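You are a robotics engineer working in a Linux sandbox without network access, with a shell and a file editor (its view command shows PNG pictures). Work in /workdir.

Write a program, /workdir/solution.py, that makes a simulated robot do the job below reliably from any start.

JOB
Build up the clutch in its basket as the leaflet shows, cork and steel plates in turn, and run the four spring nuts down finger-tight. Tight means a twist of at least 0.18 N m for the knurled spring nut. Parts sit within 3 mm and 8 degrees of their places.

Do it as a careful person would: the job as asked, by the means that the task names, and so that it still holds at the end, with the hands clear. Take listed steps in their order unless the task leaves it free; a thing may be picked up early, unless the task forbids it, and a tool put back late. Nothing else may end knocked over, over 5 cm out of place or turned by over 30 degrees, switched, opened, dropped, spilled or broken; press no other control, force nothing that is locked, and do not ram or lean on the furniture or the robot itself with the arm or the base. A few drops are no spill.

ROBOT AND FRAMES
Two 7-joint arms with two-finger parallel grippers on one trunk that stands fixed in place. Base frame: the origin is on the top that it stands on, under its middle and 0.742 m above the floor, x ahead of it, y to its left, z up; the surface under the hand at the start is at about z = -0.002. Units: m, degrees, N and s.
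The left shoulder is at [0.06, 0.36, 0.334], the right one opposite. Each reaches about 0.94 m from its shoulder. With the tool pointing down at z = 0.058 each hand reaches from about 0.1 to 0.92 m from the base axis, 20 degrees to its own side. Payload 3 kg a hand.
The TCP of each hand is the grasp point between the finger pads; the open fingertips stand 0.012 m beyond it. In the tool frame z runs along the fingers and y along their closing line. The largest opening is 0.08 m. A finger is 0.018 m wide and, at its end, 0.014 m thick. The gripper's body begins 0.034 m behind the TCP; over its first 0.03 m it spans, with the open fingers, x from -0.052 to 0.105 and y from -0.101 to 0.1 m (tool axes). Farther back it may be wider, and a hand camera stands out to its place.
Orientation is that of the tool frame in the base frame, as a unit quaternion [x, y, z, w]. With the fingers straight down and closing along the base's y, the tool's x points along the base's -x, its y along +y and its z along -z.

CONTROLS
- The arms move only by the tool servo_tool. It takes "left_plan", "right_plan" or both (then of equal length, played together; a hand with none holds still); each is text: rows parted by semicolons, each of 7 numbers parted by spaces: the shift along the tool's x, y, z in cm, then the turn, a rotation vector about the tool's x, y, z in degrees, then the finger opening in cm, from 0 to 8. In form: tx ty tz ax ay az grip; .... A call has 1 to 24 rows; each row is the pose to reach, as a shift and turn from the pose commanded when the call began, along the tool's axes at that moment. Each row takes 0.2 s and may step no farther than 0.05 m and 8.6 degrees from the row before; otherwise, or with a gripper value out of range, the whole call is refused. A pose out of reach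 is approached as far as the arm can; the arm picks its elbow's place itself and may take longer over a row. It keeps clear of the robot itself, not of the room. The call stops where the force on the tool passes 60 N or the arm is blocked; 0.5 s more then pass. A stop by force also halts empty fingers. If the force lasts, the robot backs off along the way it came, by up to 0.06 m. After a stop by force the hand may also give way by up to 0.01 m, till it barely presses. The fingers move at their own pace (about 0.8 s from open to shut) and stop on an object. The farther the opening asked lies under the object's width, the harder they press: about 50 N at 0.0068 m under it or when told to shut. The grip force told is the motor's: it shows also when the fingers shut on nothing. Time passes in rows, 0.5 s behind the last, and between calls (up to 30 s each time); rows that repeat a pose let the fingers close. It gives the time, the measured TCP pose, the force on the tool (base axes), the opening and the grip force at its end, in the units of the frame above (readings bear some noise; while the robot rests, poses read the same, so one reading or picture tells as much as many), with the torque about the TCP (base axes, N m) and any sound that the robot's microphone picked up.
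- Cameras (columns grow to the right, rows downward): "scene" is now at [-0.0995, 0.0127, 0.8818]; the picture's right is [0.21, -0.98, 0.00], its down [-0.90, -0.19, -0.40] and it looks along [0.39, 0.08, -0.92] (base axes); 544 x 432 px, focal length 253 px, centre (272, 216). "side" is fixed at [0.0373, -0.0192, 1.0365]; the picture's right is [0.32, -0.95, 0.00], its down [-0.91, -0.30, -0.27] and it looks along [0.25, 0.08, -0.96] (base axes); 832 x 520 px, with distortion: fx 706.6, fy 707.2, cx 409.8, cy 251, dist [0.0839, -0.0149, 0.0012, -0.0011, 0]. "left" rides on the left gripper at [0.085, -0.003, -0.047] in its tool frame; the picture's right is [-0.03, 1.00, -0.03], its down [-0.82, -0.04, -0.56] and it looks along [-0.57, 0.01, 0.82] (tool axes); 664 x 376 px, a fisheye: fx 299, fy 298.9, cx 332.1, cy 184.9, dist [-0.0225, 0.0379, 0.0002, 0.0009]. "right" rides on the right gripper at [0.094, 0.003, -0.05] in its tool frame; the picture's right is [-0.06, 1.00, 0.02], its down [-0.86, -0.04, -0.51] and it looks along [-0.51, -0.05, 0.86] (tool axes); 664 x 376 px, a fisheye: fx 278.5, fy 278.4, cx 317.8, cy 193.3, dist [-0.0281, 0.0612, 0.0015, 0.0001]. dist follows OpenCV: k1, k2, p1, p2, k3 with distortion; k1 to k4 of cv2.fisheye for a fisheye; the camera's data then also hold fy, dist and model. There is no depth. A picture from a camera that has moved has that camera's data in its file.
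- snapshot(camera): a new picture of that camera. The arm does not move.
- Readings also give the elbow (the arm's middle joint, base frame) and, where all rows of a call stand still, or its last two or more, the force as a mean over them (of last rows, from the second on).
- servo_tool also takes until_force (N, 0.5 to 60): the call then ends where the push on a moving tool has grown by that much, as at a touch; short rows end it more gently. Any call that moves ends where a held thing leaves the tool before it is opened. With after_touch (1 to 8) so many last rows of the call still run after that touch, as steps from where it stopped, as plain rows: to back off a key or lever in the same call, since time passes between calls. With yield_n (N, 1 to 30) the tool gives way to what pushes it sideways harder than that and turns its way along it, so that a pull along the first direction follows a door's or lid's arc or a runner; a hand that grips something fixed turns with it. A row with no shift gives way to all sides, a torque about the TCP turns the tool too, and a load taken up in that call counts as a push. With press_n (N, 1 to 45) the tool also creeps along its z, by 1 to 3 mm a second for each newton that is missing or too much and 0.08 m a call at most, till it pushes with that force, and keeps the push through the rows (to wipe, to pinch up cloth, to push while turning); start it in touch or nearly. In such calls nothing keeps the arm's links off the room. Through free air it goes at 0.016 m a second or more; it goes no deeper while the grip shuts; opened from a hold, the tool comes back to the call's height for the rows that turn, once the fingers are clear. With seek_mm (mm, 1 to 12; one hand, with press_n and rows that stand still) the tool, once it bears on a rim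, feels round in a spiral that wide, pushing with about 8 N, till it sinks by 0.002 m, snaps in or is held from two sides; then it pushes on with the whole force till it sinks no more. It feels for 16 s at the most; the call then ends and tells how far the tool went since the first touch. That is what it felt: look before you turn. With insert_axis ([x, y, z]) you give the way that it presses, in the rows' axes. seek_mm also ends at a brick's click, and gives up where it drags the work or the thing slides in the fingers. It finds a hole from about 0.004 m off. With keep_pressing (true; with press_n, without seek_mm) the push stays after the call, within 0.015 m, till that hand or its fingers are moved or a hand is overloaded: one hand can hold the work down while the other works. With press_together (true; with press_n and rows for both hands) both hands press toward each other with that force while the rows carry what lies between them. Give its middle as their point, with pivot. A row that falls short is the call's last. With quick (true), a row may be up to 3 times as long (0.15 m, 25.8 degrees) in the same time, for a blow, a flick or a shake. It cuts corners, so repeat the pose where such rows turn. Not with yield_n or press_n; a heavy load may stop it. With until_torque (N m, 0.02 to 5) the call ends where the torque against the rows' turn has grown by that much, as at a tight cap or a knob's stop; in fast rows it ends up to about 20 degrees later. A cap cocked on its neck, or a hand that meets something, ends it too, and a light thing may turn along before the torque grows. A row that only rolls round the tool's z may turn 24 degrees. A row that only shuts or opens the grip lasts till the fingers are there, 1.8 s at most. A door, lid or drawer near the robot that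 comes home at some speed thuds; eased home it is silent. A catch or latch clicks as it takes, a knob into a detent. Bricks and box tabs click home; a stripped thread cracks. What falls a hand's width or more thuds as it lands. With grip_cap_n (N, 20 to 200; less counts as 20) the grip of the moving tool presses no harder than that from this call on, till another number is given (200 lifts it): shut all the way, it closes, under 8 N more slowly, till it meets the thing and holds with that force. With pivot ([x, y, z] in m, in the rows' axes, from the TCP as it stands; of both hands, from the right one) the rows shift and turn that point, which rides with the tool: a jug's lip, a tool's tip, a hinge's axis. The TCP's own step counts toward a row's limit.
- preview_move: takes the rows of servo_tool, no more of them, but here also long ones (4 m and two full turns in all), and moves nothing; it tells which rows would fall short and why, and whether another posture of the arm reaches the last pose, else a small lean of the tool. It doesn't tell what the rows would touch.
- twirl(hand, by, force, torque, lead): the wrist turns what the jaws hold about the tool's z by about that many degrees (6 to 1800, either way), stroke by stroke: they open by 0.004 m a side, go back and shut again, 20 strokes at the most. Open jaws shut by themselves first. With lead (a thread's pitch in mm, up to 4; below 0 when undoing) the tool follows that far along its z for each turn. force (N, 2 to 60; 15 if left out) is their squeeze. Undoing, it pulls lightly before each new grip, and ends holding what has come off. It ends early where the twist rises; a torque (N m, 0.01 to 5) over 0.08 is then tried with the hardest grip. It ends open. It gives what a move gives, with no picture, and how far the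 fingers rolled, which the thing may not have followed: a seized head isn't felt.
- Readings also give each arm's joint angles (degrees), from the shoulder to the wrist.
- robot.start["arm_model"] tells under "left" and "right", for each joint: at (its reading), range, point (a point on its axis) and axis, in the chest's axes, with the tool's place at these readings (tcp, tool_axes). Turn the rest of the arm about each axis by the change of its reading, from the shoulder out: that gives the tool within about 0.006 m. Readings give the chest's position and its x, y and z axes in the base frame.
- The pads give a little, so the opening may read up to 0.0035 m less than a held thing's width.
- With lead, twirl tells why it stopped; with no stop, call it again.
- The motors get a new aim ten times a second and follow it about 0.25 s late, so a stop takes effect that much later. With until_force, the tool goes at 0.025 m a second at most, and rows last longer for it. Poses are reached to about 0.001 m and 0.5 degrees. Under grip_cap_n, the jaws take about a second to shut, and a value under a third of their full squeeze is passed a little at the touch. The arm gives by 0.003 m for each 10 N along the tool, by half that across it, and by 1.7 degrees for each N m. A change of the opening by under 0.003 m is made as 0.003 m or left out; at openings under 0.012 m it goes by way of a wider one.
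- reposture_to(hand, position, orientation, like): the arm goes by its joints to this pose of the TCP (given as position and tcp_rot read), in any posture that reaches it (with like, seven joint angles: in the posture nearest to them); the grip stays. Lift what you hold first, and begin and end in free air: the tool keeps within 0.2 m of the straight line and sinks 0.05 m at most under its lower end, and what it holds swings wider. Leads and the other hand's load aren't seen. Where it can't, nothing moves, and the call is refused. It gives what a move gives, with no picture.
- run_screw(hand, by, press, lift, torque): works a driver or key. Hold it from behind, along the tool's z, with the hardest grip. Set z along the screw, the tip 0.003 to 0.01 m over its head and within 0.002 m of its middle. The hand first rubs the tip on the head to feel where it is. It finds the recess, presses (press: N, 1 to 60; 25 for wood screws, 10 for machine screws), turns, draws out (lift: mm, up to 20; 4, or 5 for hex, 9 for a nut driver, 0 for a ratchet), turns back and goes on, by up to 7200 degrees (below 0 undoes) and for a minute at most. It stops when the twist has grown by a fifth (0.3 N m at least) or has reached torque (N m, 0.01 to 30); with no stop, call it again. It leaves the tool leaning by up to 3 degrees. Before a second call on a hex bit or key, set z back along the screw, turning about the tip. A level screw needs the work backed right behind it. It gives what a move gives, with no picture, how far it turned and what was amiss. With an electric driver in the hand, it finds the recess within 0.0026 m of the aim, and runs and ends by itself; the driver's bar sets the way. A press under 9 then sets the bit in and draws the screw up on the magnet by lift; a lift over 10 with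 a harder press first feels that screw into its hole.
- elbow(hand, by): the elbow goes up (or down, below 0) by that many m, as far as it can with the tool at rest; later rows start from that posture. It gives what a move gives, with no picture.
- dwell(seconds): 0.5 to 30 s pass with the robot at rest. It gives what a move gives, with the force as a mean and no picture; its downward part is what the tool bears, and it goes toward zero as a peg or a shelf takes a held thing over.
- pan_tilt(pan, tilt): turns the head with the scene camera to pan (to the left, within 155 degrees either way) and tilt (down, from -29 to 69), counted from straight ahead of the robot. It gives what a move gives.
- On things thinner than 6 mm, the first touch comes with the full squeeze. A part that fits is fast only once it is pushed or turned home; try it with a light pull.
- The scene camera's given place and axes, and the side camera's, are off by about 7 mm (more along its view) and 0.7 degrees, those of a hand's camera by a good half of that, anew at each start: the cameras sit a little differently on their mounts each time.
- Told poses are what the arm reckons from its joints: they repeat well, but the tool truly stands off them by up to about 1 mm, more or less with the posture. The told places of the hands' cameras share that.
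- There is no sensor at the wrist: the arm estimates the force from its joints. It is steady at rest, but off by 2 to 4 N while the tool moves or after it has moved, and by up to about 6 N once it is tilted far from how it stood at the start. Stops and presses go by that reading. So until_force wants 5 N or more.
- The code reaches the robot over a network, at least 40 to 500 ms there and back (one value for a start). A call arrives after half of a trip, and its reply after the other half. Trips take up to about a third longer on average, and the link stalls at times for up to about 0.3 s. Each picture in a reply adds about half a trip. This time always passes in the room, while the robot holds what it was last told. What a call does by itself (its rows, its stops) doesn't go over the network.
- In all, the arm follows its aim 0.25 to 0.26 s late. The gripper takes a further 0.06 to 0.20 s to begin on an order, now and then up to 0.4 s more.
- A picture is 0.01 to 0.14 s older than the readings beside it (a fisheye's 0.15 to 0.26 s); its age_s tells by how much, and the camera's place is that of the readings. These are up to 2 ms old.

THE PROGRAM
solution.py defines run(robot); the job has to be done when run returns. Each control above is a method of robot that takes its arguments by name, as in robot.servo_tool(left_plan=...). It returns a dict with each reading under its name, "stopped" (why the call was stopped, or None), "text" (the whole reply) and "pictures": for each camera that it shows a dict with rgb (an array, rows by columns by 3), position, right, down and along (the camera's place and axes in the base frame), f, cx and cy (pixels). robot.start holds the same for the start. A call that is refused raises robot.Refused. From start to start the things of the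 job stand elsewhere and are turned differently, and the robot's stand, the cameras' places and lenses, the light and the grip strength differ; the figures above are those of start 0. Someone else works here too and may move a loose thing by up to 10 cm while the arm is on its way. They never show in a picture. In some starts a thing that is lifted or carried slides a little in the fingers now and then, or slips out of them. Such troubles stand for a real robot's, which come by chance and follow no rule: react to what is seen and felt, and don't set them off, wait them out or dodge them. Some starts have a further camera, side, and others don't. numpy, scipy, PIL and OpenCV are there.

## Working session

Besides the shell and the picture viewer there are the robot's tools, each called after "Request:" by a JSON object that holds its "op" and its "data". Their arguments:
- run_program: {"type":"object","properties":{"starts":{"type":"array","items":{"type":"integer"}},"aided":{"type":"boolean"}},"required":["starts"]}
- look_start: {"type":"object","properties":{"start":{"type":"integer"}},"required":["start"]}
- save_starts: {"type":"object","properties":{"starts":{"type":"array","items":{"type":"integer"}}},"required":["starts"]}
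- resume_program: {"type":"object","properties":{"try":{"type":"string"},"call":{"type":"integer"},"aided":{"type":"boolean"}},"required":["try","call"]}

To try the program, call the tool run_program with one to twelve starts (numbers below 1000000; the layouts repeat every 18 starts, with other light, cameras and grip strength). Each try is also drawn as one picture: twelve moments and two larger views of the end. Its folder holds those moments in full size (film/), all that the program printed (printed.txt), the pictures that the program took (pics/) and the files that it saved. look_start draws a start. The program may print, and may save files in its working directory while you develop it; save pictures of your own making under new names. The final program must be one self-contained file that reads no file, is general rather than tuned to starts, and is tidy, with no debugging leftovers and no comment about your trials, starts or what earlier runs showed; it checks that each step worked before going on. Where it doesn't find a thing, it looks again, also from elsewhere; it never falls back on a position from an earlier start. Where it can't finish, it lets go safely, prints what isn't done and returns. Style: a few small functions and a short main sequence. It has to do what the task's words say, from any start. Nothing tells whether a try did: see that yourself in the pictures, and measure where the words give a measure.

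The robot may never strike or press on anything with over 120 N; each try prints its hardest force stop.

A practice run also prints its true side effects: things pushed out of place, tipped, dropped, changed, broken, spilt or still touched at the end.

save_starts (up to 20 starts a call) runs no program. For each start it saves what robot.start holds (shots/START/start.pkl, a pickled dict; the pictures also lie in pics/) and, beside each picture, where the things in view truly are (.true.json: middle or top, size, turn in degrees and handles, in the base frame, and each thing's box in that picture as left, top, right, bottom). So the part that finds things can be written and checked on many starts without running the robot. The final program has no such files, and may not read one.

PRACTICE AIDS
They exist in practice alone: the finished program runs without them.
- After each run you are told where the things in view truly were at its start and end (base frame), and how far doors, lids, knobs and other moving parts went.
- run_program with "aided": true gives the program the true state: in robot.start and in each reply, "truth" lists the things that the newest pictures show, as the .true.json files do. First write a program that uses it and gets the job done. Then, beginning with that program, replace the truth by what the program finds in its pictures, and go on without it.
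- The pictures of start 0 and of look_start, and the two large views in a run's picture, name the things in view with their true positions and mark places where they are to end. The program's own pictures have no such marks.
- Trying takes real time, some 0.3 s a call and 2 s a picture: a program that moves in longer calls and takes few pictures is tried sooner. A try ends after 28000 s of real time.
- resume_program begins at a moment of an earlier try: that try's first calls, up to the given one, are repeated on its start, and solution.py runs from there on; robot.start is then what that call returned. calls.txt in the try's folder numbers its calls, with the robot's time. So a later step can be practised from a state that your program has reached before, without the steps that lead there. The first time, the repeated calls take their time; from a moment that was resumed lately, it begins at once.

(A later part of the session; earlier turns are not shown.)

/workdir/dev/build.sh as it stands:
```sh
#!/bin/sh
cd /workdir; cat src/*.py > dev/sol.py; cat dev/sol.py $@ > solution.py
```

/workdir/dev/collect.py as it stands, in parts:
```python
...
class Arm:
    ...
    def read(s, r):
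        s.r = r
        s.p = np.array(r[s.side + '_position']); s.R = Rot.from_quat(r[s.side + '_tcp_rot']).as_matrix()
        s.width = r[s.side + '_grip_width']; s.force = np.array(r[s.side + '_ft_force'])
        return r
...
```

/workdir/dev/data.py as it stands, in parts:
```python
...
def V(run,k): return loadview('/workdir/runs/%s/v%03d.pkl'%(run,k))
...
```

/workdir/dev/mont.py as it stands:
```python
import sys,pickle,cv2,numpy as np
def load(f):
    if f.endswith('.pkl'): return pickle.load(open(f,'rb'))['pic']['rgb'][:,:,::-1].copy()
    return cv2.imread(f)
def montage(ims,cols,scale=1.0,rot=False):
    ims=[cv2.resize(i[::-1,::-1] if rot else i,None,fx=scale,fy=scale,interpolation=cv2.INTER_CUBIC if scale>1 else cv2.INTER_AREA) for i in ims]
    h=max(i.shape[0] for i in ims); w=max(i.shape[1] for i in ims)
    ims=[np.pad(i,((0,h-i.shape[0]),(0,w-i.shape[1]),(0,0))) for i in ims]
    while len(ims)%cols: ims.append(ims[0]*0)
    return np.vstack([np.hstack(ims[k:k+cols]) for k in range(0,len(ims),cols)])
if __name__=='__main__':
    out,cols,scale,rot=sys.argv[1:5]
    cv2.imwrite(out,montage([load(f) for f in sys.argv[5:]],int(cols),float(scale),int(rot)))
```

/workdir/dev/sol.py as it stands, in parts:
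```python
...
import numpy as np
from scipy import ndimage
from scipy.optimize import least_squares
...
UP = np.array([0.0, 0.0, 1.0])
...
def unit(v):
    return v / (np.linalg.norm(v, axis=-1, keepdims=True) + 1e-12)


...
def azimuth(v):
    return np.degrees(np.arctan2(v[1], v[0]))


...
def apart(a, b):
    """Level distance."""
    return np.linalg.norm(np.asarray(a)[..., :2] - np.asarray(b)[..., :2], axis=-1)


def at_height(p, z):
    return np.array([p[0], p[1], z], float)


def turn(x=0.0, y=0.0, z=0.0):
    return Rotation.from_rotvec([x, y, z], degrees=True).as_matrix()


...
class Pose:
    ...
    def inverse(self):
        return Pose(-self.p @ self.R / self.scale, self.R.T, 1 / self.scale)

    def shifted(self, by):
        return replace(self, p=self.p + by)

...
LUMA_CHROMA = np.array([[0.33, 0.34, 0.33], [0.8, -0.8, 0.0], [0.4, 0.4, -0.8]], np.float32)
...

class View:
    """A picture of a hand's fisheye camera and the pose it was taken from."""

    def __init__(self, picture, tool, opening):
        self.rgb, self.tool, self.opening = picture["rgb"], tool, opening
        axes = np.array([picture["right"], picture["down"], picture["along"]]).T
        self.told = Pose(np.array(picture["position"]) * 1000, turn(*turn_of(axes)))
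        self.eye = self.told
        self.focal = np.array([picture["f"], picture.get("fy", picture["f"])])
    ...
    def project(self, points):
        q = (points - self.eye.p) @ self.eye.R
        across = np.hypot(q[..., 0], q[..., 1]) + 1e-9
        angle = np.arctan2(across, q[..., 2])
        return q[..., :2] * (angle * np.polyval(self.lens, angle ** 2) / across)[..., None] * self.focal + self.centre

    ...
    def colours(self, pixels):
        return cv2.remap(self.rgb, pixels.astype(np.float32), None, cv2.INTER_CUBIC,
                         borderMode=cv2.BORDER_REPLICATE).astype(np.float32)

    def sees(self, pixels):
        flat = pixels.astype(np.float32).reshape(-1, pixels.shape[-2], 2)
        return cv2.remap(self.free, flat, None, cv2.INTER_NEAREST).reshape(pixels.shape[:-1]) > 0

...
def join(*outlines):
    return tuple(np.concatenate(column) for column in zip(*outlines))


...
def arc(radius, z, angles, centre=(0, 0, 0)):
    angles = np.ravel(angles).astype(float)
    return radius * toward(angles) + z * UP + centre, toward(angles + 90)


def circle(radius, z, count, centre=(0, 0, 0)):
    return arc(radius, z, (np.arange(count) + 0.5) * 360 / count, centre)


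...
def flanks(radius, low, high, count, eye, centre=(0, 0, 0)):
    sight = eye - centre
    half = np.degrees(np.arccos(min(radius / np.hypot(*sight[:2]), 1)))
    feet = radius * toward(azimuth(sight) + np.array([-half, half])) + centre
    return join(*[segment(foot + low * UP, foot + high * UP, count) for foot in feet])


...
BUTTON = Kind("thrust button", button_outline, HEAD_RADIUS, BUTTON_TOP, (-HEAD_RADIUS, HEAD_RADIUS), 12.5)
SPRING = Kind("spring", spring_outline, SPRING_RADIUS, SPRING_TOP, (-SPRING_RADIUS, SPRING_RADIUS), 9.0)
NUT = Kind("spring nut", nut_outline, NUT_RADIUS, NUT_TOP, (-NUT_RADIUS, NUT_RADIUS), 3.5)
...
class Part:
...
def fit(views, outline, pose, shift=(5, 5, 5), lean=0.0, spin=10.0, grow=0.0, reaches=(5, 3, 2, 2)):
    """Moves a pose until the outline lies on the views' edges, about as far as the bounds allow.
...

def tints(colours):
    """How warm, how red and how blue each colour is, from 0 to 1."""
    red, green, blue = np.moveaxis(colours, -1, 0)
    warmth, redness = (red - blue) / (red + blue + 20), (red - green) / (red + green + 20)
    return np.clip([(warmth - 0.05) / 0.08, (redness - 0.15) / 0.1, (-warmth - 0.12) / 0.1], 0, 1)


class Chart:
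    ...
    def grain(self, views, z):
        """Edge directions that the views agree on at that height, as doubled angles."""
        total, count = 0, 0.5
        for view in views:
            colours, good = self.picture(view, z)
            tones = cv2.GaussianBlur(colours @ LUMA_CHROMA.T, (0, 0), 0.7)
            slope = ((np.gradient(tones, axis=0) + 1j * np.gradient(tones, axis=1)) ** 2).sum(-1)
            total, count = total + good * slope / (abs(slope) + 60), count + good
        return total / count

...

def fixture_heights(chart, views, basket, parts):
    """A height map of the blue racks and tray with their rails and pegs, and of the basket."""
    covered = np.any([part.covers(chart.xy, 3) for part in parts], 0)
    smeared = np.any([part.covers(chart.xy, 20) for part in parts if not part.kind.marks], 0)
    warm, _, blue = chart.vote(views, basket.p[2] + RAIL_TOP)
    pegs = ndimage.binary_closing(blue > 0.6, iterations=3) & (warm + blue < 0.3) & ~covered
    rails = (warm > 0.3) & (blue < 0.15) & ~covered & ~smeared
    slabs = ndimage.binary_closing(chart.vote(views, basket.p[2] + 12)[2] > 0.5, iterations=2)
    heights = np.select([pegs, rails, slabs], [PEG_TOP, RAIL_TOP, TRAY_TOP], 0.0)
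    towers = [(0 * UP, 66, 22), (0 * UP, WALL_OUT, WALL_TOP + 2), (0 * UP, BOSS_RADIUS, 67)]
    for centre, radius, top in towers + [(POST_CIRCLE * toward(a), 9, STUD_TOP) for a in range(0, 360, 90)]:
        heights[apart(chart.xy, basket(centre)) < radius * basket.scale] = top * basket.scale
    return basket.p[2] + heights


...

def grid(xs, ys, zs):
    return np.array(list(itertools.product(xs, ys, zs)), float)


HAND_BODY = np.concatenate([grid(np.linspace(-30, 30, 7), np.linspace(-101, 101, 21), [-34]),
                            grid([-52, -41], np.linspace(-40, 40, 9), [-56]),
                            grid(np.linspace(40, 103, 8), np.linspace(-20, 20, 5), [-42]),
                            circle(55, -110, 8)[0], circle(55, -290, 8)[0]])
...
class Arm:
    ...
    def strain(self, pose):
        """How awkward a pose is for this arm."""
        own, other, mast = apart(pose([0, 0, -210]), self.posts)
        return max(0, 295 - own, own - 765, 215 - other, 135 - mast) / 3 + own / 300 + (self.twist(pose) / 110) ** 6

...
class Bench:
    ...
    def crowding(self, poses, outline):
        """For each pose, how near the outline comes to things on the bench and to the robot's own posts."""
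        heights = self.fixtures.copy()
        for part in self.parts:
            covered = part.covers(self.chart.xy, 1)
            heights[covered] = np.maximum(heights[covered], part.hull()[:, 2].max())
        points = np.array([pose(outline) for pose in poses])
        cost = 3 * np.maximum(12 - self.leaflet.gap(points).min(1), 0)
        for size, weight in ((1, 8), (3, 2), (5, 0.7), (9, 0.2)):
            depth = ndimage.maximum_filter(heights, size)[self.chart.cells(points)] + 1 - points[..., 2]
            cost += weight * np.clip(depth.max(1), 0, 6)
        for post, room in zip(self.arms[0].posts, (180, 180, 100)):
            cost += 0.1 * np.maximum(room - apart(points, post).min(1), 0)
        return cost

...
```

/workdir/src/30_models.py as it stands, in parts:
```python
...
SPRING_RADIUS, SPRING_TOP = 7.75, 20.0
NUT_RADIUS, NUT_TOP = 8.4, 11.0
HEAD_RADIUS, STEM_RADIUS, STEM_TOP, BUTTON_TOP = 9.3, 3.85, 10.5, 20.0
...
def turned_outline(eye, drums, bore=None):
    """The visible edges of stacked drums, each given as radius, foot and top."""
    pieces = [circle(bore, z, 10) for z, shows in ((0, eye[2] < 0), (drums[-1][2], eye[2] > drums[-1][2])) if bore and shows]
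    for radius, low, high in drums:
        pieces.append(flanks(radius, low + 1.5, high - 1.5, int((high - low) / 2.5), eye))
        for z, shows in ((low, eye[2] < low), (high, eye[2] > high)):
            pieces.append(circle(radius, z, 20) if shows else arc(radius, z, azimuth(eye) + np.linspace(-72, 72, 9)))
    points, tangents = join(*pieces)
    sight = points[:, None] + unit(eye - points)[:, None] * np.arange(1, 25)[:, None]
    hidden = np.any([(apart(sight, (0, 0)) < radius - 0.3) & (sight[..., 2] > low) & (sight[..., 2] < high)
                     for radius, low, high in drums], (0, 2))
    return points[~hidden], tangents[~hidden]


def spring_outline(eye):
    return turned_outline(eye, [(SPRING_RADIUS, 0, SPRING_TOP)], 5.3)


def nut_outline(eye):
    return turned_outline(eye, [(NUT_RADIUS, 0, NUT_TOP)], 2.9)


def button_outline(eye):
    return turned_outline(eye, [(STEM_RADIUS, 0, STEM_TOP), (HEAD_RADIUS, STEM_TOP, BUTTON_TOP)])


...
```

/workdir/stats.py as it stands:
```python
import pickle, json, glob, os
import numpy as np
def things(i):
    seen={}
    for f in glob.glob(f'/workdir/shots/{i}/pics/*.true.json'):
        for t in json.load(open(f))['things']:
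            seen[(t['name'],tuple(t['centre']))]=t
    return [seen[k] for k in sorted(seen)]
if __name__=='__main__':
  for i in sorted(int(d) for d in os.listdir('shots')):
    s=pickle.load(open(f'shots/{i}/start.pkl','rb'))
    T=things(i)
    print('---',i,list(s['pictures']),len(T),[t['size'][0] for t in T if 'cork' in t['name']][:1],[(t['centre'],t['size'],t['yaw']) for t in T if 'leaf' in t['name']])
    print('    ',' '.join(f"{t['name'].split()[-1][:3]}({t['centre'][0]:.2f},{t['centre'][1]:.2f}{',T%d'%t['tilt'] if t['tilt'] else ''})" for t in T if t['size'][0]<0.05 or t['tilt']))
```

View /workdir/v/a.png

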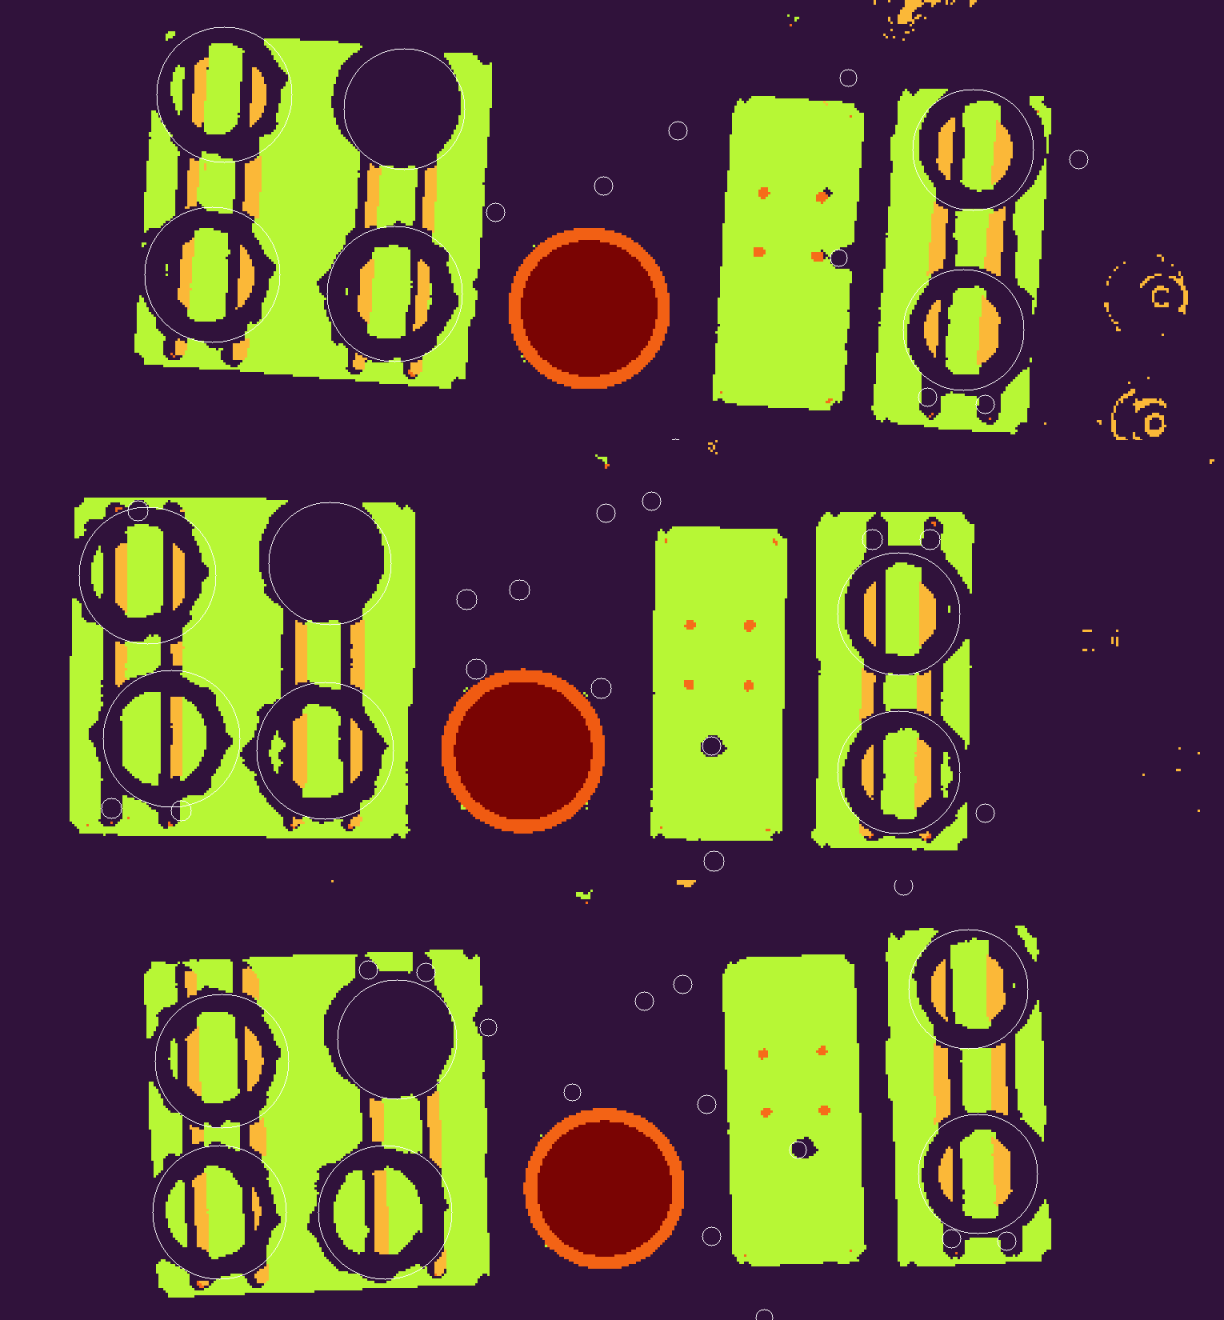

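```bash
cd /workdir/dev && cat >> data.py <<'E'
def closeups(pattern='01[79]_*'):
    import os
    for d in sorted(glob.glob('/workdir/runs/'+pattern)):
        L=open(d+'/log.txt').read(); run=os.path.basename(d)
        for blk in L.split('===== ')[1:]:
            m=re.match(r'(.*?) \[(.*?)\] firstpic (\d+)',blk)
            pics=[int(x) for x in re.findall(r' pic (\d+)',blk)]
            yield run,m.group(1),np.array(m.group(2).split(),float),pics
def crop(view,p,half=24,size=200):
    c=view.project(p[None])[0]; h=half*view.focal[0]/np.linalg.norm(p-view.eye.p); k=size/2/h
    return cv2.warpAffine(view.rgb,np.array([[-k,0,size/2+k*c[0]],[0,-k,size/2+k*c[1]]]),(size,size),flags=cv2.INTER_CUBIC)[:,:,::-1].copy()
E
cat > t8.py <<'E'
from data import *
from sol import *
ims=[];seen=set()
for run,name,p,pics in closeups():
    if run=='019_start7' and 'plate' not in name: print(name,p)
    if 'plate' in name or len(pics)<3: continue
    vs=[V(run,k) for k in pics]
    T=[t for t in vs[0].truth if apart(np.array(t['centre'])*1000,p)<12]
    if not T: continue
    t=T[0]; key=(run if run in('019_start37','019_start10','019_start2') else '',t['name'],t.get('tilt',0)>30 and run)
    if key in seen: continue
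    seen.add(key); print(run,t)
    ims+=[crop(v,np.array(t['centre'])*1000,size=165) for v in vs[:3]]
cv2.imwrite('/workdir/v/a.png',montage(ims,9))
E
python t8.py
```

```text
017_start0 {'name': 'knurled spring nut', 'centre': [0.386, 0.147, 0.004], 'size': [0.018, 0.018, 0.011], 'yaw': 120.0, 'tilt': 0, 'foot_top_z': [-0.002, 0.009]}
017_start0 {'name': 'clutch spring', 'centre': [0.315, 0.118, 0.008], 'size': [0.016, 0.016, 0.02], 'yaw': 43.0, 'tilt': 0, 'foot_top_z': [-0.002, 0.018]}
017_start0 {'name': 'brass thrust button', 'centre': [0.424, 0.056, 0.008], 'size': [0.019, 0.019, 0.02], 'yaw': 25.0, 'tilt': 0, 'foot_top_z': [-0.002, 0.018]}
017_start1 {'name': 'brass thrust button', 'centre': [0.439, -0.046, 0.009], 'size': [0.019, 0.019, 0.021], 'yaw': 6.0, 'tilt': 180, 'foot_top_z': [-0.002, 0.019]}
017_start4 {'name': 'clutch spring', 'centre': [0.388, -0.23, 0.004], 'size': [0.016, 0.016, 0.021], 'yaw': -6.0, 'tilt': 90, 'foot_top_z': [-0.007, 0.015]}
019_start10 {'name': 'knurled spring nut', 'centre': [0.155, 0.231, -0.003], 'size': [0.019, 0.019, 0.012], 'yaw': 82.0, 'tilt': 0, 'foot_top_z': [-0.009, 0.003]}
019_start10 {'name': 'clutch spring', 'centre': [0.455, 0.123, 0.002], 'size': [0.017, 0.017, 0.022], 'yaw': 142.0, 'tilt': 0, 'foot_top_z': [-0.009, 0.013]}
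019_start10 {'name': 'brass thrust button', 'centre': [0.22, -0.172, 0.002], 'size': [0.02, 0.02, 0.022], 'yaw': -25.0, 'tilt': 0, 'foot_top_z': [-0.009, 0.013]}
019_start17 {'name': 'clutch spring', 'centre': [0.298, -0.184, 0.001], 'size': [0.016, 0.016, 0.021], 'yaw': 177.0, 'tilt': 90, 'foot_top_z': [-0.01, 0.013]}
019_start2 {'name': 'knurled spring nut', 'centre': [0.341, 0.107, -0.001], 'size': [0.018, 0.018, 0.011], 'yaw': -27.0, 'tilt': 0, 'foot_top_z': [-0.007, 0.004]}
019_start2 {'name': 'clutch spring', 'centre': [0.128, 0.063, 0.004], 'size': [0.016, 0.016, 0.021], 'yaw': 151.0, 'tilt': 0, 'foot_top_z': [-0.007, 0.014]}
019_start2 {'name': 'brass thrust button', 'centre': [0.068, -0.115, 0.004], 'size': [0.019, 0.019, 0.021], 'yaw': -77.0, 'tilt': 0, 'foot_top_z': [-0.007, 0.014]}
019_start37 {'name': 'clutch spring', 'centre': [0.396, 0.112, 0.009], 'size': [0.016, 0.016, 0.021], 'yaw': -18.0, 'tilt': 0, 'foot_top_z': [-0.002, 0.019]}
019_start37 {'name': 'knurled spring nut', 'centre': [0.419, -0.019, 0.004], 'size': [0.018, 0.018, 0.011], 'yaw': 53.0, 'tilt': 0, 'foot_top_z': [-0.002, 0.01]}
019_start37 {'name': 'brass thrust button', 'centre': [0.434, -0.052, 0.008], 'size': [0.019, 0.019, 0.021], 'yaw': -1.0, 'tilt': 90, 'foot_top_z': [-0.005, 0.021]}
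019_start4 {'name': 'clutch spring', 'centre': [0.388, -0.23, 0.004], 'size': [0.016, 0.016, 0.021], 'yaw': -6.0, 'tilt': 90, 'foot_top_z': [-0.007, 0.015]}
spring nut [212.   426.     1.72]
spring nut [460.   404.    -3.28]
spring nut [386.   130.     1.72]
spring nut [328.   122.    -3.28]
spring nut [394.    86.    -3.28]
spring nut [312.    18.     6.72]
spring [458.    14.     6.87]
spring [468.   -24.     6.87]
spring [264.   -74.    16.87]
spring nut [168.   -76.     1.72]
spring [ 208.   -302.     11.87]
```

View /workdir/v/a.png

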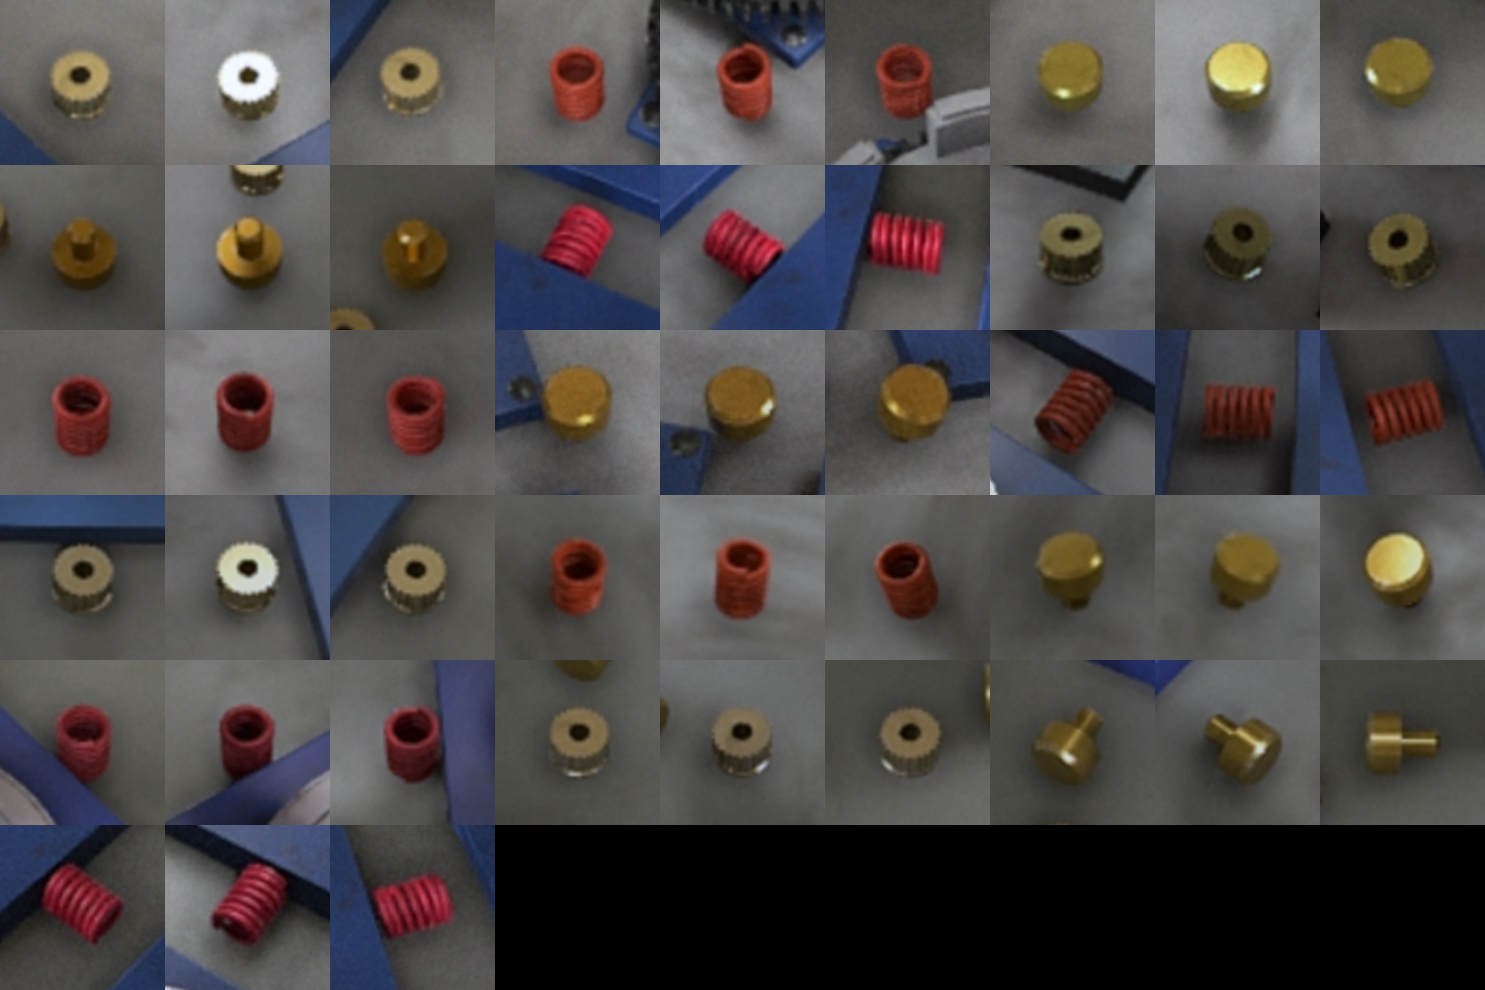

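```bash
cd /workdir && python - <<'E'
p='src/60_bench.py'; s=open(p).read()
s=s.replace('''((1, 8), (3, 2), (5, 0.7), (9, 0.2))''','''((1, 4), (3, 1), (5, 0.3), (9, 0.1))''')
s=s.replace('cost += weight * np.clip(depth.max(1), 0, 6)','cost += weight * np.sqrt(np.maximum(depth, 0).sum(1))')
open(p,'w').write(s)
p='src/50_arm.py'; s=open(p).read()
s=s.replace('max(0, 295 - own, own - 765, 215 - other, 135 - mast) / 3','max(0, 315 - own, own - 755, 215 - other, 140 - mast) ** 2 / 70')
open(p,'w').write(s)
p='src/20_camera.py'; s=open(p).read()
s=s.replace('''class View:''','''def grain_of(colours):
    """Edge directions as doubled angles, each of a length that tends to 1 for a clear edge."""
    tones = cv2.GaussianBlur(colours @ LUMA_CHROMA.T, (0, 0), 0.7)
    slope = ((np.gradient(tones, axis=0) + 1j * np.gradient(tones, axis=1)) ** 2).sum(-1)
    return slope / (abs(slope) + 60)


class View:''')
open(p,'w').write(s)
p='src/40_fit.py'; s=open(p).read()
a=s.index('            tones = cv2.Gauss'); b=s.index('        return total / count')
s=s[:a]+'''            total, count = total + good * grain_of(colours), count + good
'''+s[b:]
s=s.replace('''def tints(''','''def search(views, guesses, reach):
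    """Shifts each guess of a small part, by up to reach, to where its outline follows the views' edges best.

    Gives pairs of part and score, best first.
    """
    shifts = grid(*[np.arange(-r, r + 0.1, 0.8) for r in reach])
    middle, scores = guesses[0].middle, np.zeros((len(guesses), len(shifts)), np.float32)
    for view in views:
        moves = (view.project(middle + shifts) - view.project(middle)).round().astype(int)
        far = abs(moves).max()
        corner = view.project(middle).round() - far - 60
        patch = corner + np.dstack(np.indices((2 * far + 121,) * 2))
        grain = cv2.GaussianBlur(grain_of(view.colours(patch))[..., None].astype(np.complex64).view(np.float32), (0, 0), 0.6)
        windows = sliding_window_view(grain.view(np.complex64)[..., 0] * view.sees(patch), (2 * far + 1,) * 2)
        for score, guess in zip(scores, guesses):
            points, tangents = guess.kind.outline(guess.pose.inverse()(view.eye.p))
            pixels = view.project(guess.pose(points))
            along = unit(view.project(guess.pose(points + 0.1 * tangents)) - pixels) @ [1, 1j]
            cells = np.clip(pixels - corner - far + 0.5, 0, 120).astype(int)
            match = -np.tensordot(along ** -2, windows[*cells.T], 1).real / len(points)
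            score += match[*(moves + far).T] / len(views)
    return sorted(((Part(guess.kind, guess.pose.shifted(shifts[np.argmax(score)])), score.max())
                   for guess, score in zip(guesses, scores)), key=by_score, reverse=True)


def tints(''')
open(p,'w').write(s)
p='src/10_head.py'; s=open(p).read()
s=s.replace('from scipy import ndimage','from numpy.lib.stride_tricks import sliding_window_view\nfrom scipy import ndimage')
s=s.replace('''def turn(x''','''def grid(*axes):
    return np.stack(np.meshgrid(*axes, indexing="ij"), -1).reshape(-1, len(axes)).astype(float)


def turn(x''')
open(p,'w').write(s)
p='src/50_arm.py'; s=open(p).read()
s=s.replace('''

def grid(xs, ys, zs):
    return np.array(list(itertools.product(xs, ys, zs)), float)


''','')
open(p,'w').write(s)
p='src/45_find.py'; s=open(p).read()
s=s.replace('''def fixture_heights''','''def identify(views, spot):
    """What small part is at a spot and how it lies, with a score."""
    stances = [np.eye(3), turn(x=180)] + [turn(z=angle) @ turn(y=90) for angle in range(0, 360, 12)]
    guesses = [Part(kind, Pose(spot.middle - axes[:, 2] * spot.pose.scale * kind.height / 2, axes, spot.pose.scale))
               for kind in ([SPRING] if spot.kind is SPRING else [NUT, BUTTON]) for axes in stances]
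    return search(views, guesses, (10, 10, 10))


def fixture_heights''')
open(p,'w').write(s)
E
cd dev && sh build.sh && cat > t9.py <<'E'
from data import *
from sol import *
import time
def tag(p): return p.kind.name.split()[-1][:3]+str(int(round(p.pose.tilt)) if p.kind is BUTTON else int(round(p.pose.tilt))%180)
for run,name,p,pics in closeups():
    if 'plate' in name or len(pics)<3: continue
    s=pickle.load(open(f'/workdir/runs/{run}/state.pkl','rb'))['B'][2]
    vs=[V(run,k) for k in pics[:3]]; k=SPRING if name=='spring' else NUT
    T=[t for t in vs[2].truth if apart(np.array(t['centre'])*1000,p)<12]
    t0=time.time(); R=identify(vs,Part(k,Pose(p-k.height/2*s*UP,scale=s))); dt=time.time()-t0
    b,sc=R[0]; o,so=next(r for r in R if tag(r[0])!=tag(b))
    P,sup=fit(vs,b.kind.outline,b.pose,shift=(2,2,2),spin=10*(80<b.pose.tilt<100),reaches=(3,2,2),grow=.03)
    tt=T[0]['name'].split()[-1][:3]+str(T[0]['tilt']) if T else 'none'
    print(run[:3],run[9:],tt,tag(b),'%.2f'%sc,tag(o),'%.2f'%so,'sup %.2f k%.3f'%(sup,P.scale/s),np.round(Part(b.kind,P).middle-np.array(T[0]['centre'])*1000,1) if T else '','' if tt==tag(b) else 'XXX')
print(dt)
E
python t9.py | sort -k3,3 -k5,5
```

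```text
0.08524656295776367
019 7 but0 but0 0.38 nut0 0.36 sup 0.67 k0.971 [ 0.   0.4 -1. ] 
019 17 but0 nut0 0.40 but0 0.30 sup 0.41 k1.036 [0.  0.1 3.8] XXX
017 0 but0 but0 0.46 nut0 0.45 sup 0.68 k0.960 [ 0.1  0.8 -0.5] 
019 10 but0 nut0 0.46 but0 0.42 sup 0.48 k1.002 [-0.3 -0.3  4.5] XXX
019 2 but0 but0 0.51 nut0 0.47 sup 0.69 k0.947 [-0.9 -0.  -1.3] 
017 4 but0 but0 0.52 nut0 0.47 sup 0.74 k0.962 [-0.5 -0.1 -1.1] 
019 4 but0 but0 0.52 nut0 0.47 sup 0.80 k0.959 [-0.6 -0.1 -0.7] 
017 1 but180 but180 0.47 nut0 0.44 sup 0.61 k0.962 [-0.   0.  -0.6] 
019 37 but90 but90 0.27 nut90 0.23 sup 0.57 k0.969 [-0.2 -0.1 -0.3] 
019 17 none but90 0.10 nut90 0.09 sup 0.18 k1.000  XXX
019 17 none but90 0.18 nut90 0.16 sup 0.24 k0.963  XXX
019 10 none nut90 0.19 but90 0.16 sup 0.32 k0.986  XXX
019 7 none nut90 0.20 but90 0.18 sup 0.21 k0.991  XXX
019 10 none nut90 0.23 but90 0.18 sup 0.43 k1.010  XXX
019 10 none nut90 0.24 but90 0.21 sup 0.35 k1.010  XXX
019 7 none nut90 0.30 but90 0.21 sup 0.38 k0.991  XXX
017 1 nut0 nut0 0.46 but0 0.25 sup 0.73 k0.973 [-0.7  0.4 -0. ] 
017 4 nut0 nut0 0.48 but0 0.28 sup 0.70 k0.978 [-0.3 -0.1 -0. ] 
019 37 nut0 nut0 0.48 but0 0.25 sup 0.67 k0.981 [ 1.1 -1.1 -0. ] 
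019 4 nut0 nut0 0.49 but0 0.29 sup 0.68 k0.990 [-0.3 -0.1  0.2] 
019 17 nut0 nut0 0.51 but0 0.25 sup 0.66 k0.972 [0.2 0.5 0.5] 
019 4 nut0 nut0 0.51 but0 0.28 sup 0.69 k0.976 [-0.6 -0.2  0.6] 
019 7 nut0 nut0 0.51 but0 0.25 sup 0.73 k0.972 [ 0.1 -0.5  0.4] 
019 10 nut0 nut0 0.52 but0 0.24 sup 0.72 k0.979 [-0.7 -0.6  0.3] 
017 4 nut0 nut0 0.54 but0 0.32 sup 0.74 k0.972 [-0.2  0.   0.3] 
019 17 nut0 nut0 0.54 but0 0.24 sup 0.76 k0.969 [ 0.5 -0.5  0.7] 
019 7 nut0 nut0 0.54 but180 0.25 sup 0.76 k0.970 [0.5 0.3 0.2] 
019 37 nut0 nut0 0.55 but0 0.26 sup 0.76 k0.972 [-0.2 -0.5 -0. ] 
019 4 nut0 nut0 0.55 but0 0.32 sup 0.74 k0.972 [-0.6  0.   0.4] 
019 7 nut0 nut0 0.55 but0 0.25 sup 0.78 k0.965 [ 0.3 -0.7  0.3] 
019 7 nut0 nut0 0.55 but0 0.28 sup 0.74 k0.975 [-0.1  1.   0.6] 
017 1 nut0 nut0 0.58 but0 0.33 sup 0.78 k0.978 [ 0.1 -0.3  0.6] 
017 4 nut0 nut0 0.58 but0 0.32 sup 0.81 k0.963 [-0.1  0.   0.8] 
019 10 nut0 nut0 0.58 but0 0.29 sup 0.72 k0.970 [-1.1 -0.3  0.2] 
019 2 nut0 nut0 0.58 but0 0.27 sup 0.79 k0.964 [ 0.6 -0.5  0.2] 
019 10 nut0 nut0 0.59 but0 0.35 sup 0.77 k0.972 [-1.  -1.   0.1] 
019 17 nut0 nut0 0.59 but0 0.30 sup 0.68 k0.973 [0.1 0.6 0.1] 
019 37 nut0 nut0 0.59 but0 0.29 sup 0.78 k0.978 [ 0.1 -0.4 -0.2] 
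017 1 nut0 nut0 0.60 but0 0.35 sup 0.78 k0.968 [-0.4  0.3 -0.1] 
019 2 nut0 nut0 0.60 but0 0.32 sup 0.78 k0.966 [ 0.4 -0.2  0.1] 
019 37 nut0 nut0 0.60 but0 0.35 sup 0.78 k0.980 [ 0.  -0.2  0. ] 
017 0 nut0 nut0 0.61 but0 0.35 sup 0.80 k0.968 [ 0.2 -0.1 -0.5] 
017 1 nut0 nut0 0.61 but0 0.39 sup 0.78 k0.988 [ 0.1 -0.1  0.8] 
019 4 nut0 nut0 0.61 but0 0.34 sup 0.80 k0.977 [ 0.2 -0.4  0.2] 
019 2 nut0 nut0 0.62 but0 0.35 sup 0.79 k0.972 [-0.  -0.5  0.2] 
019 17 nut0 nut0 0.63 but0 0.36 sup 0.76 k0.981 [ 0.  -1.1  0.6] 
019 10 nut0 nut0 0.65 but0 0.37 sup 0.77 k0.972 [-0.5 -0.6 -0.2] 
019 2 nut0 nut0 0.65 but0 0.37 sup 0.82 k0.969 [-0.2 -0.5 -0.1] 
017 0 nut0 nut0 0.67 but0 0.40 sup 0.82 k0.973 [ 0.1  0.3 -0.4] 
017 0 nut0 nut0 0.68 but0 0.41 sup 0.81 k0.972 [ 0.2  0.8 -0.4] 
017 0 nut0 nut0 0.80 but0 0.46 sup 0.84 k0.980 [-0.1  0.1  0.2] 
019 17 spr0 spr0 0.34 spr90 0.21 sup 0.54 k0.964 [ 0.6 -0.2 -1.1] 
019 17 spr0 spr0 0.41 spr90 0.21 sup 0.67 k0.949 [-0.2 -0.5 -0.6] 
019 7 spr0 spr0 0.43 spr90 0.26 sup 0.73 k0.946 [ 0.5 -0.1 -0. ] 
019 17 spr0 spr0 0.48 spr90 0.23 sup 0.67 k0.947 [-0.4  0.3 -0.1] 
019 10 spr0 spr0 0.49 spr90 0.23 sup 0.70 k0.944 [-1.  -0.8 -0.5] 
017 0 spr0 spr0 0.50 spr90 0.24 sup 0.63 k0.951 [0.5 0.4 0.2] 
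019 37 spr0 spr0 0.51 spr90 0.26 sup 0.73 k0.958 [-0.2 -0.7 -0.6] 
017 1 spr0 spr0 0.52 spr90 0.29 sup 0.71 k0.939 [-0.2 -0.1  0.7] 
019 37 spr0 spr0 0.52 spr90 0.29 sup 0.70 k0.946 [-0.2 -0.1 -0.2] 
017 4 spr0 spr0 0.55 spr90 0.27 sup 0.70 k0.942 [-0.3  0.2  0.3] 
019 10 spr0 spr0 0.55 spr90 0.32 sup 0.72 k0.944 [-0.8 -0.3 -0.3] 
019 37 spr0 spr0 0.55 spr90 0.24 sup 0.71 k0.956 [ 0.1 -0.3 -1. ] 
019 4 spr0 spr0 0.55 spr90 0.25 sup 0.63 k0.952 [-0.3  0.6 -0.5] 
019 7 spr0 spr0 0.55 spr90 0.26 sup 0.67 k0.944 [ 1.1  0.4 -0.2] 
019 7 spr0 spr0 0.55 spr90 0.26 sup 0.69 k0.942 [0.6 0.8 0.2] 
017 1 spr0 spr0 0.57 spr90 0.26 sup 0.75 k0.943 [-0.1  0.2 -0.7] 
019 10 spr0 spr0 0.57 spr90 0.27 sup 0.69 k0.940 [-0.8 -0.7 -0.7] 
019 2 spr0 spr0 0.57 spr90 0.27 sup 0.72 k0.945 [ 0.3 -0.5 -0.4] 
019 2 spr0 spr0 0.60 spr90 0.26 sup 0.66 k0.950 [-0.4  0.3 -0.3] 
017 1 spr0 spr0 0.64 spr90 0.31 sup 0.69 k0.958 [-0.3  0.7 -0.7] 
019 10 spr0 spr0 0.64 spr90 0.26 sup 0.71 k0.944 [-0.4 -0.8 -0.8] 
019 2 spr0 spr0 0.64 spr90 0.29 sup 0.69 k0.943 [-0.4 -0.1 -0.7] 
019 7 spr0 spr0 0.64 spr90 0.28 sup 0.69 k0.947 [0.8 0.5 0.9] 
019 37 spr0 spr0 0.65 spr90 0.24 sup 0.71 k0.949 [-0.6 -0.3 -0.2] 
017 4 spr0 spr0 0.66 spr90 0.28 sup 0.64 k0.947 [0.3 0.  0.3] 
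019 4 spr0 spr0 0.66 spr90 0.29 sup 0.67 k0.948 [ 0.1  0.1 -0. ] 
019 4 spr0 spr0 0.66 spr90 0.30 sup 0.57 k0.935 [ 1.   0.8 -0.2] 
017 0 spr0 spr0 0.67 spr90 0.31 sup 0.76 k0.948 [-0.4  0.7 -0. ] 
017 0 spr0 spr0 0.67 spr90 0.33 sup 0.73 k0.946 [ 0.4  0.6 -0.4] 
017 1 spr0 spr0 0.67 spr90 0.33 sup 0.66 k0.961 [-0.8 -0.3  0.3] 
019 2 spr0 spr0 0.69 spr90 0.30 sup 0.73 k0.948 [ 0.6  0.3 -0.4] 
019 17 spr90 spr90 0.31 spr0 0.15 sup 0.69 k0.924 [0.  0.3 0.5] 
017 4 spr90 spr90 0.47 spr0 0.27 sup 0.62 k0.950 [0.8 0.4 0.7] 
019 4 spr90 spr90 0.53 spr0 0.24 sup 0.68 k0.951 [0.6 0.8 0.7] 
```

```bash
cd /workdir && cd dev && cat > t10.py <<'E'
from data import *
from sol import *
from scipy.optimize import minimize
def turned(eye, drums, bore=None):
    pieces = [circle(bore, z, 14) for z, shows in ((0, eye[2] < 0), (drums[-1][2], eye[2] > drums[-1][2])) if bore and shows]
    for radius, low, high, ch in drums:
        pieces.append(flanks(radius, low + 1.5, high - 1.5, 4, eye))
        for z, shows in ((low, eye[2] < low), (high, eye[2] > high)):
            pieces.append(circle(radius-ch, z, 20) if shows else arc(radius-ch, z, azimuth(eye) + np.linspace(-72, 72, 9)))
    points, tangents = join(*pieces)
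    sight = points[:, None] + unit(eye - points)[:, None] * np.arange(2, 25)[:, None]
    hidden = np.any([(apart(sight, (0, 0)) < radius - 0.3-ch) & (sight[..., 2] > low) & (sight[..., 2] < high) for radius, low, high,ch in drums], (0, 2))
    return points[~hidden], tangents[~hidden]
D={'spr':[],'nut':[],'but':[]}
for run,name,p,pics in closeups():
    if 'plate' in name or len(pics)<3: continue
    B=Pose(*pickle.load(open(f'/workdir/runs/{run}/state.pkl','rb'))['B']); s=B.scale
    vs=[V(run,k) for k in pics]
    T=[t for t in vs[2].truth if apart(np.array(t['centre'])*1000,p)<12]
    if T and T[0]['tilt']==0 and T[0]['foot_top_z'][0]*1000<B.p[2]+5: D[T[0]['name'].split()[-1][:3]].append((vs,Pose(at_height(np.array(T[0]['centre'])*1000,B.p[2]),scale=s)))
M={'spr':(lambda x:lambda e:turned(e,[(x[0],x[1],x[2],x[4])],x[3]),[7.4,0.5,19.5,5,.2]),'nut':(lambda x:lambda e:turned(e,[(x[0],x[1],x[2],x[4])],x[3]),[8.2,0,11,2.6,0]),'but':(lambda x:lambda e:turned(e,[(x[3],0,x[1],.2),(x[0],x[1],x[2],x[4])]),[9,10.5,19.5,3.8,.4])}
for k,d in D.items():
    mk,x=M[k]; x=np.array(x); d=d[::max(1,len(d)//8)]
    for it in range(2):
        d=[(vs,fit(vs,mk(x),P,shift=(2,2,0),spin=0)[0]) for vs,P in d]
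        f=lambda x:-np.mean([fit(vs,mk(x),P,shift=(1,1,0),spin=0,reaches=(2,))[1] for vs,P in d])
        r=minimize(f,x,method='Nelder-Mead',options=dict(initial_simplex=np.vstack([x,x+.4*np.eye(5)]),maxfev=90)); x=r.x
    print(k,x,r.fun)
E
python t10.py
```

```text
spr [ 7.48  1.92 19.1   5.43  0.08] -0.6578989972824049
nut [ 8.06 -0.8  11.16  2.76 -0.04] -0.7057029220655231
but [ 8.95 11.17 19.09  3.29 -0.15] -0.6913614659234337
```

```bash
cd /workdir && python - <<'E'
p='src/30_models.py'; s=open(p).read()
s=s.replace('[(SPRING_RADIUS, 0, SPRING_TOP)], 5.3','[(7.45, 1.1, 19.1)], 5.4')
s=s.replace('[(NUT_RADIUS, 0, NUT_TOP)], 2.9','[(8.8, 0.2, 0.4), (8.1, 2.0, NUT_TOP)], 2.8')
s=s.replace('[(STEM_RADIUS, 0, STEM_TOP), (HEAD_RADIUS, STEM_TOP, BUTTON_TOP)]','[(3.7, 0.4, 11.2), (9.0, 11.2, 19.2)]')
s=s.replace('circle(bore, z, 10)','circle(bore, z, 18)')
open(p,'w').write(s)
E
cd dev && sh build.sh && python t9.py | sort -k3,3 -k5,5 | awk '{c[$3]++; if (c[$3]<=7 || /XXX/) print}'
```

```text
0.09118270874023438
019 17 but0 but0 0.43 nut0 0.40 sup 0.61 k0.994 [ 0.1 -0.2 -0.2] 
019 7 but0 but0 0.47 nut0 0.37 sup 0.70 k1.007 [ 0.   0.4 -0.8] 
019 10 but0 but0 0.56 nut0 0.47 sup 0.78 k1.004 [ 0.1 -0.4 -0.4] 
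017 0 but0 but0 0.58 nut0 0.45 sup 0.74 k1.002 [ 0.2  0.8 -0.4] 
019 2 but0 but0 0.58 nut0 0.45 sup 0.70 k0.990 [-1.  -0.  -1.4] 
017 4 but0 but0 0.60 nut0 0.47 sup 0.78 k1.002 [-0.5 -0.1 -0.9] 
019 4 but0 but0 0.62 nut0 0.48 sup 0.86 k0.999 [-0.6 -0.1 -0.6] 
017 1 but180 but0 0.49 but180 0.49 sup 0.67 k1.007 [  0.1  -0.1 -10.1] XXX
019 37 but90 but90 0.27 nut90 0.19 sup 0.55 k0.999 [-0.2 -0.6 -0.2] 
019 17 none nut90 0.11 but90 0.11 sup 0.14 k1.002  XXX
019 17 none but90 0.19 nut90 0.15 sup 0.23 k0.963  XXX
019 10 none nut90 0.20 nut0 0.17 sup 0.26 k0.977  XXX
019 7 none nut90 0.24 but90 0.20 sup 0.26 k0.984  XXX
019 10 none nut90 0.25 but90 0.18 sup 0.53 k1.003  XXX
019 10 none nut90 0.26 but90 0.21 sup 0.36 k1.006  XXX
019 7 none nut90 0.27 but90 0.22 sup 0.37 k0.977  XXX
017 1 nut0 nut0 0.46 but0 0.29 sup 0.80 k0.931 [-0.7  0.4  0.5] 
017 4 nut0 nut0 0.47 but0 0.32 sup 0.70 k0.997 [-0.3 -0.2 -0. ] 
019 37 nut0 nut0 0.47 but0 0.29 sup 0.65 k1.001 [ 1.2 -1.  -0. ] 
019 7 nut0 nut0 0.48 but0 0.28 sup 0.78 k0.923 [ 0.1 -0.5  1. ] 
019 10 nut0 nut0 0.49 but0 0.29 sup 0.70 k0.991 [-0.8 -0.7  0.4] 
019 17 nut0 nut0 0.49 but0 0.28 sup 0.80 k0.921 [ 0.5 -0.5  1.3] 
019 4 nut0 nut0 0.49 but0 0.31 sup 0.70 k0.991 [-0.2 -0.2  0.5] 
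019 17 spr0 spr0 0.42 spr90 0.22 sup 0.56 k0.987 [ 0.5 -0.2 -0.2] 
019 17 spr0 spr0 0.50 spr90 0.25 sup 0.72 k0.987 [-0.2 -0.5 -0.1] 
019 17 spr0 spr0 0.55 spr90 0.25 sup 0.74 k0.985 [-0.4  0.4  0.4] 
017 0 spr0 spr0 0.56 spr90 0.26 sup 0.65 k0.991 [0.5 0.3 0.6] 
019 37 spr0 spr0 0.60 spr90 0.29 sup 0.78 k0.991 [-0.1 -0.7 -0. ] 
019 7 spr0 spr0 0.61 spr90 0.33 sup 0.75 k0.992 [ 0.6 -0.1  0.1] 
019 10 spr0 spr0 0.62 spr90 0.25 sup 0.71 k0.986 [-1.  -0.8 -0.2] 
017 4 spr90 spr90 0.45 spr0 0.31 sup 0.63 k0.982 [ 0.7 -0.2  0.8] 
019 17 spr90 spr90 0.46 spr0 0.17 sup 0.59 k0.980 [0.  0.2 0.5] 
019 4 spr90 spr90 0.58 spr0 0.27 sup 0.61 k0.990 [0.5 0.4 1.2] 
```

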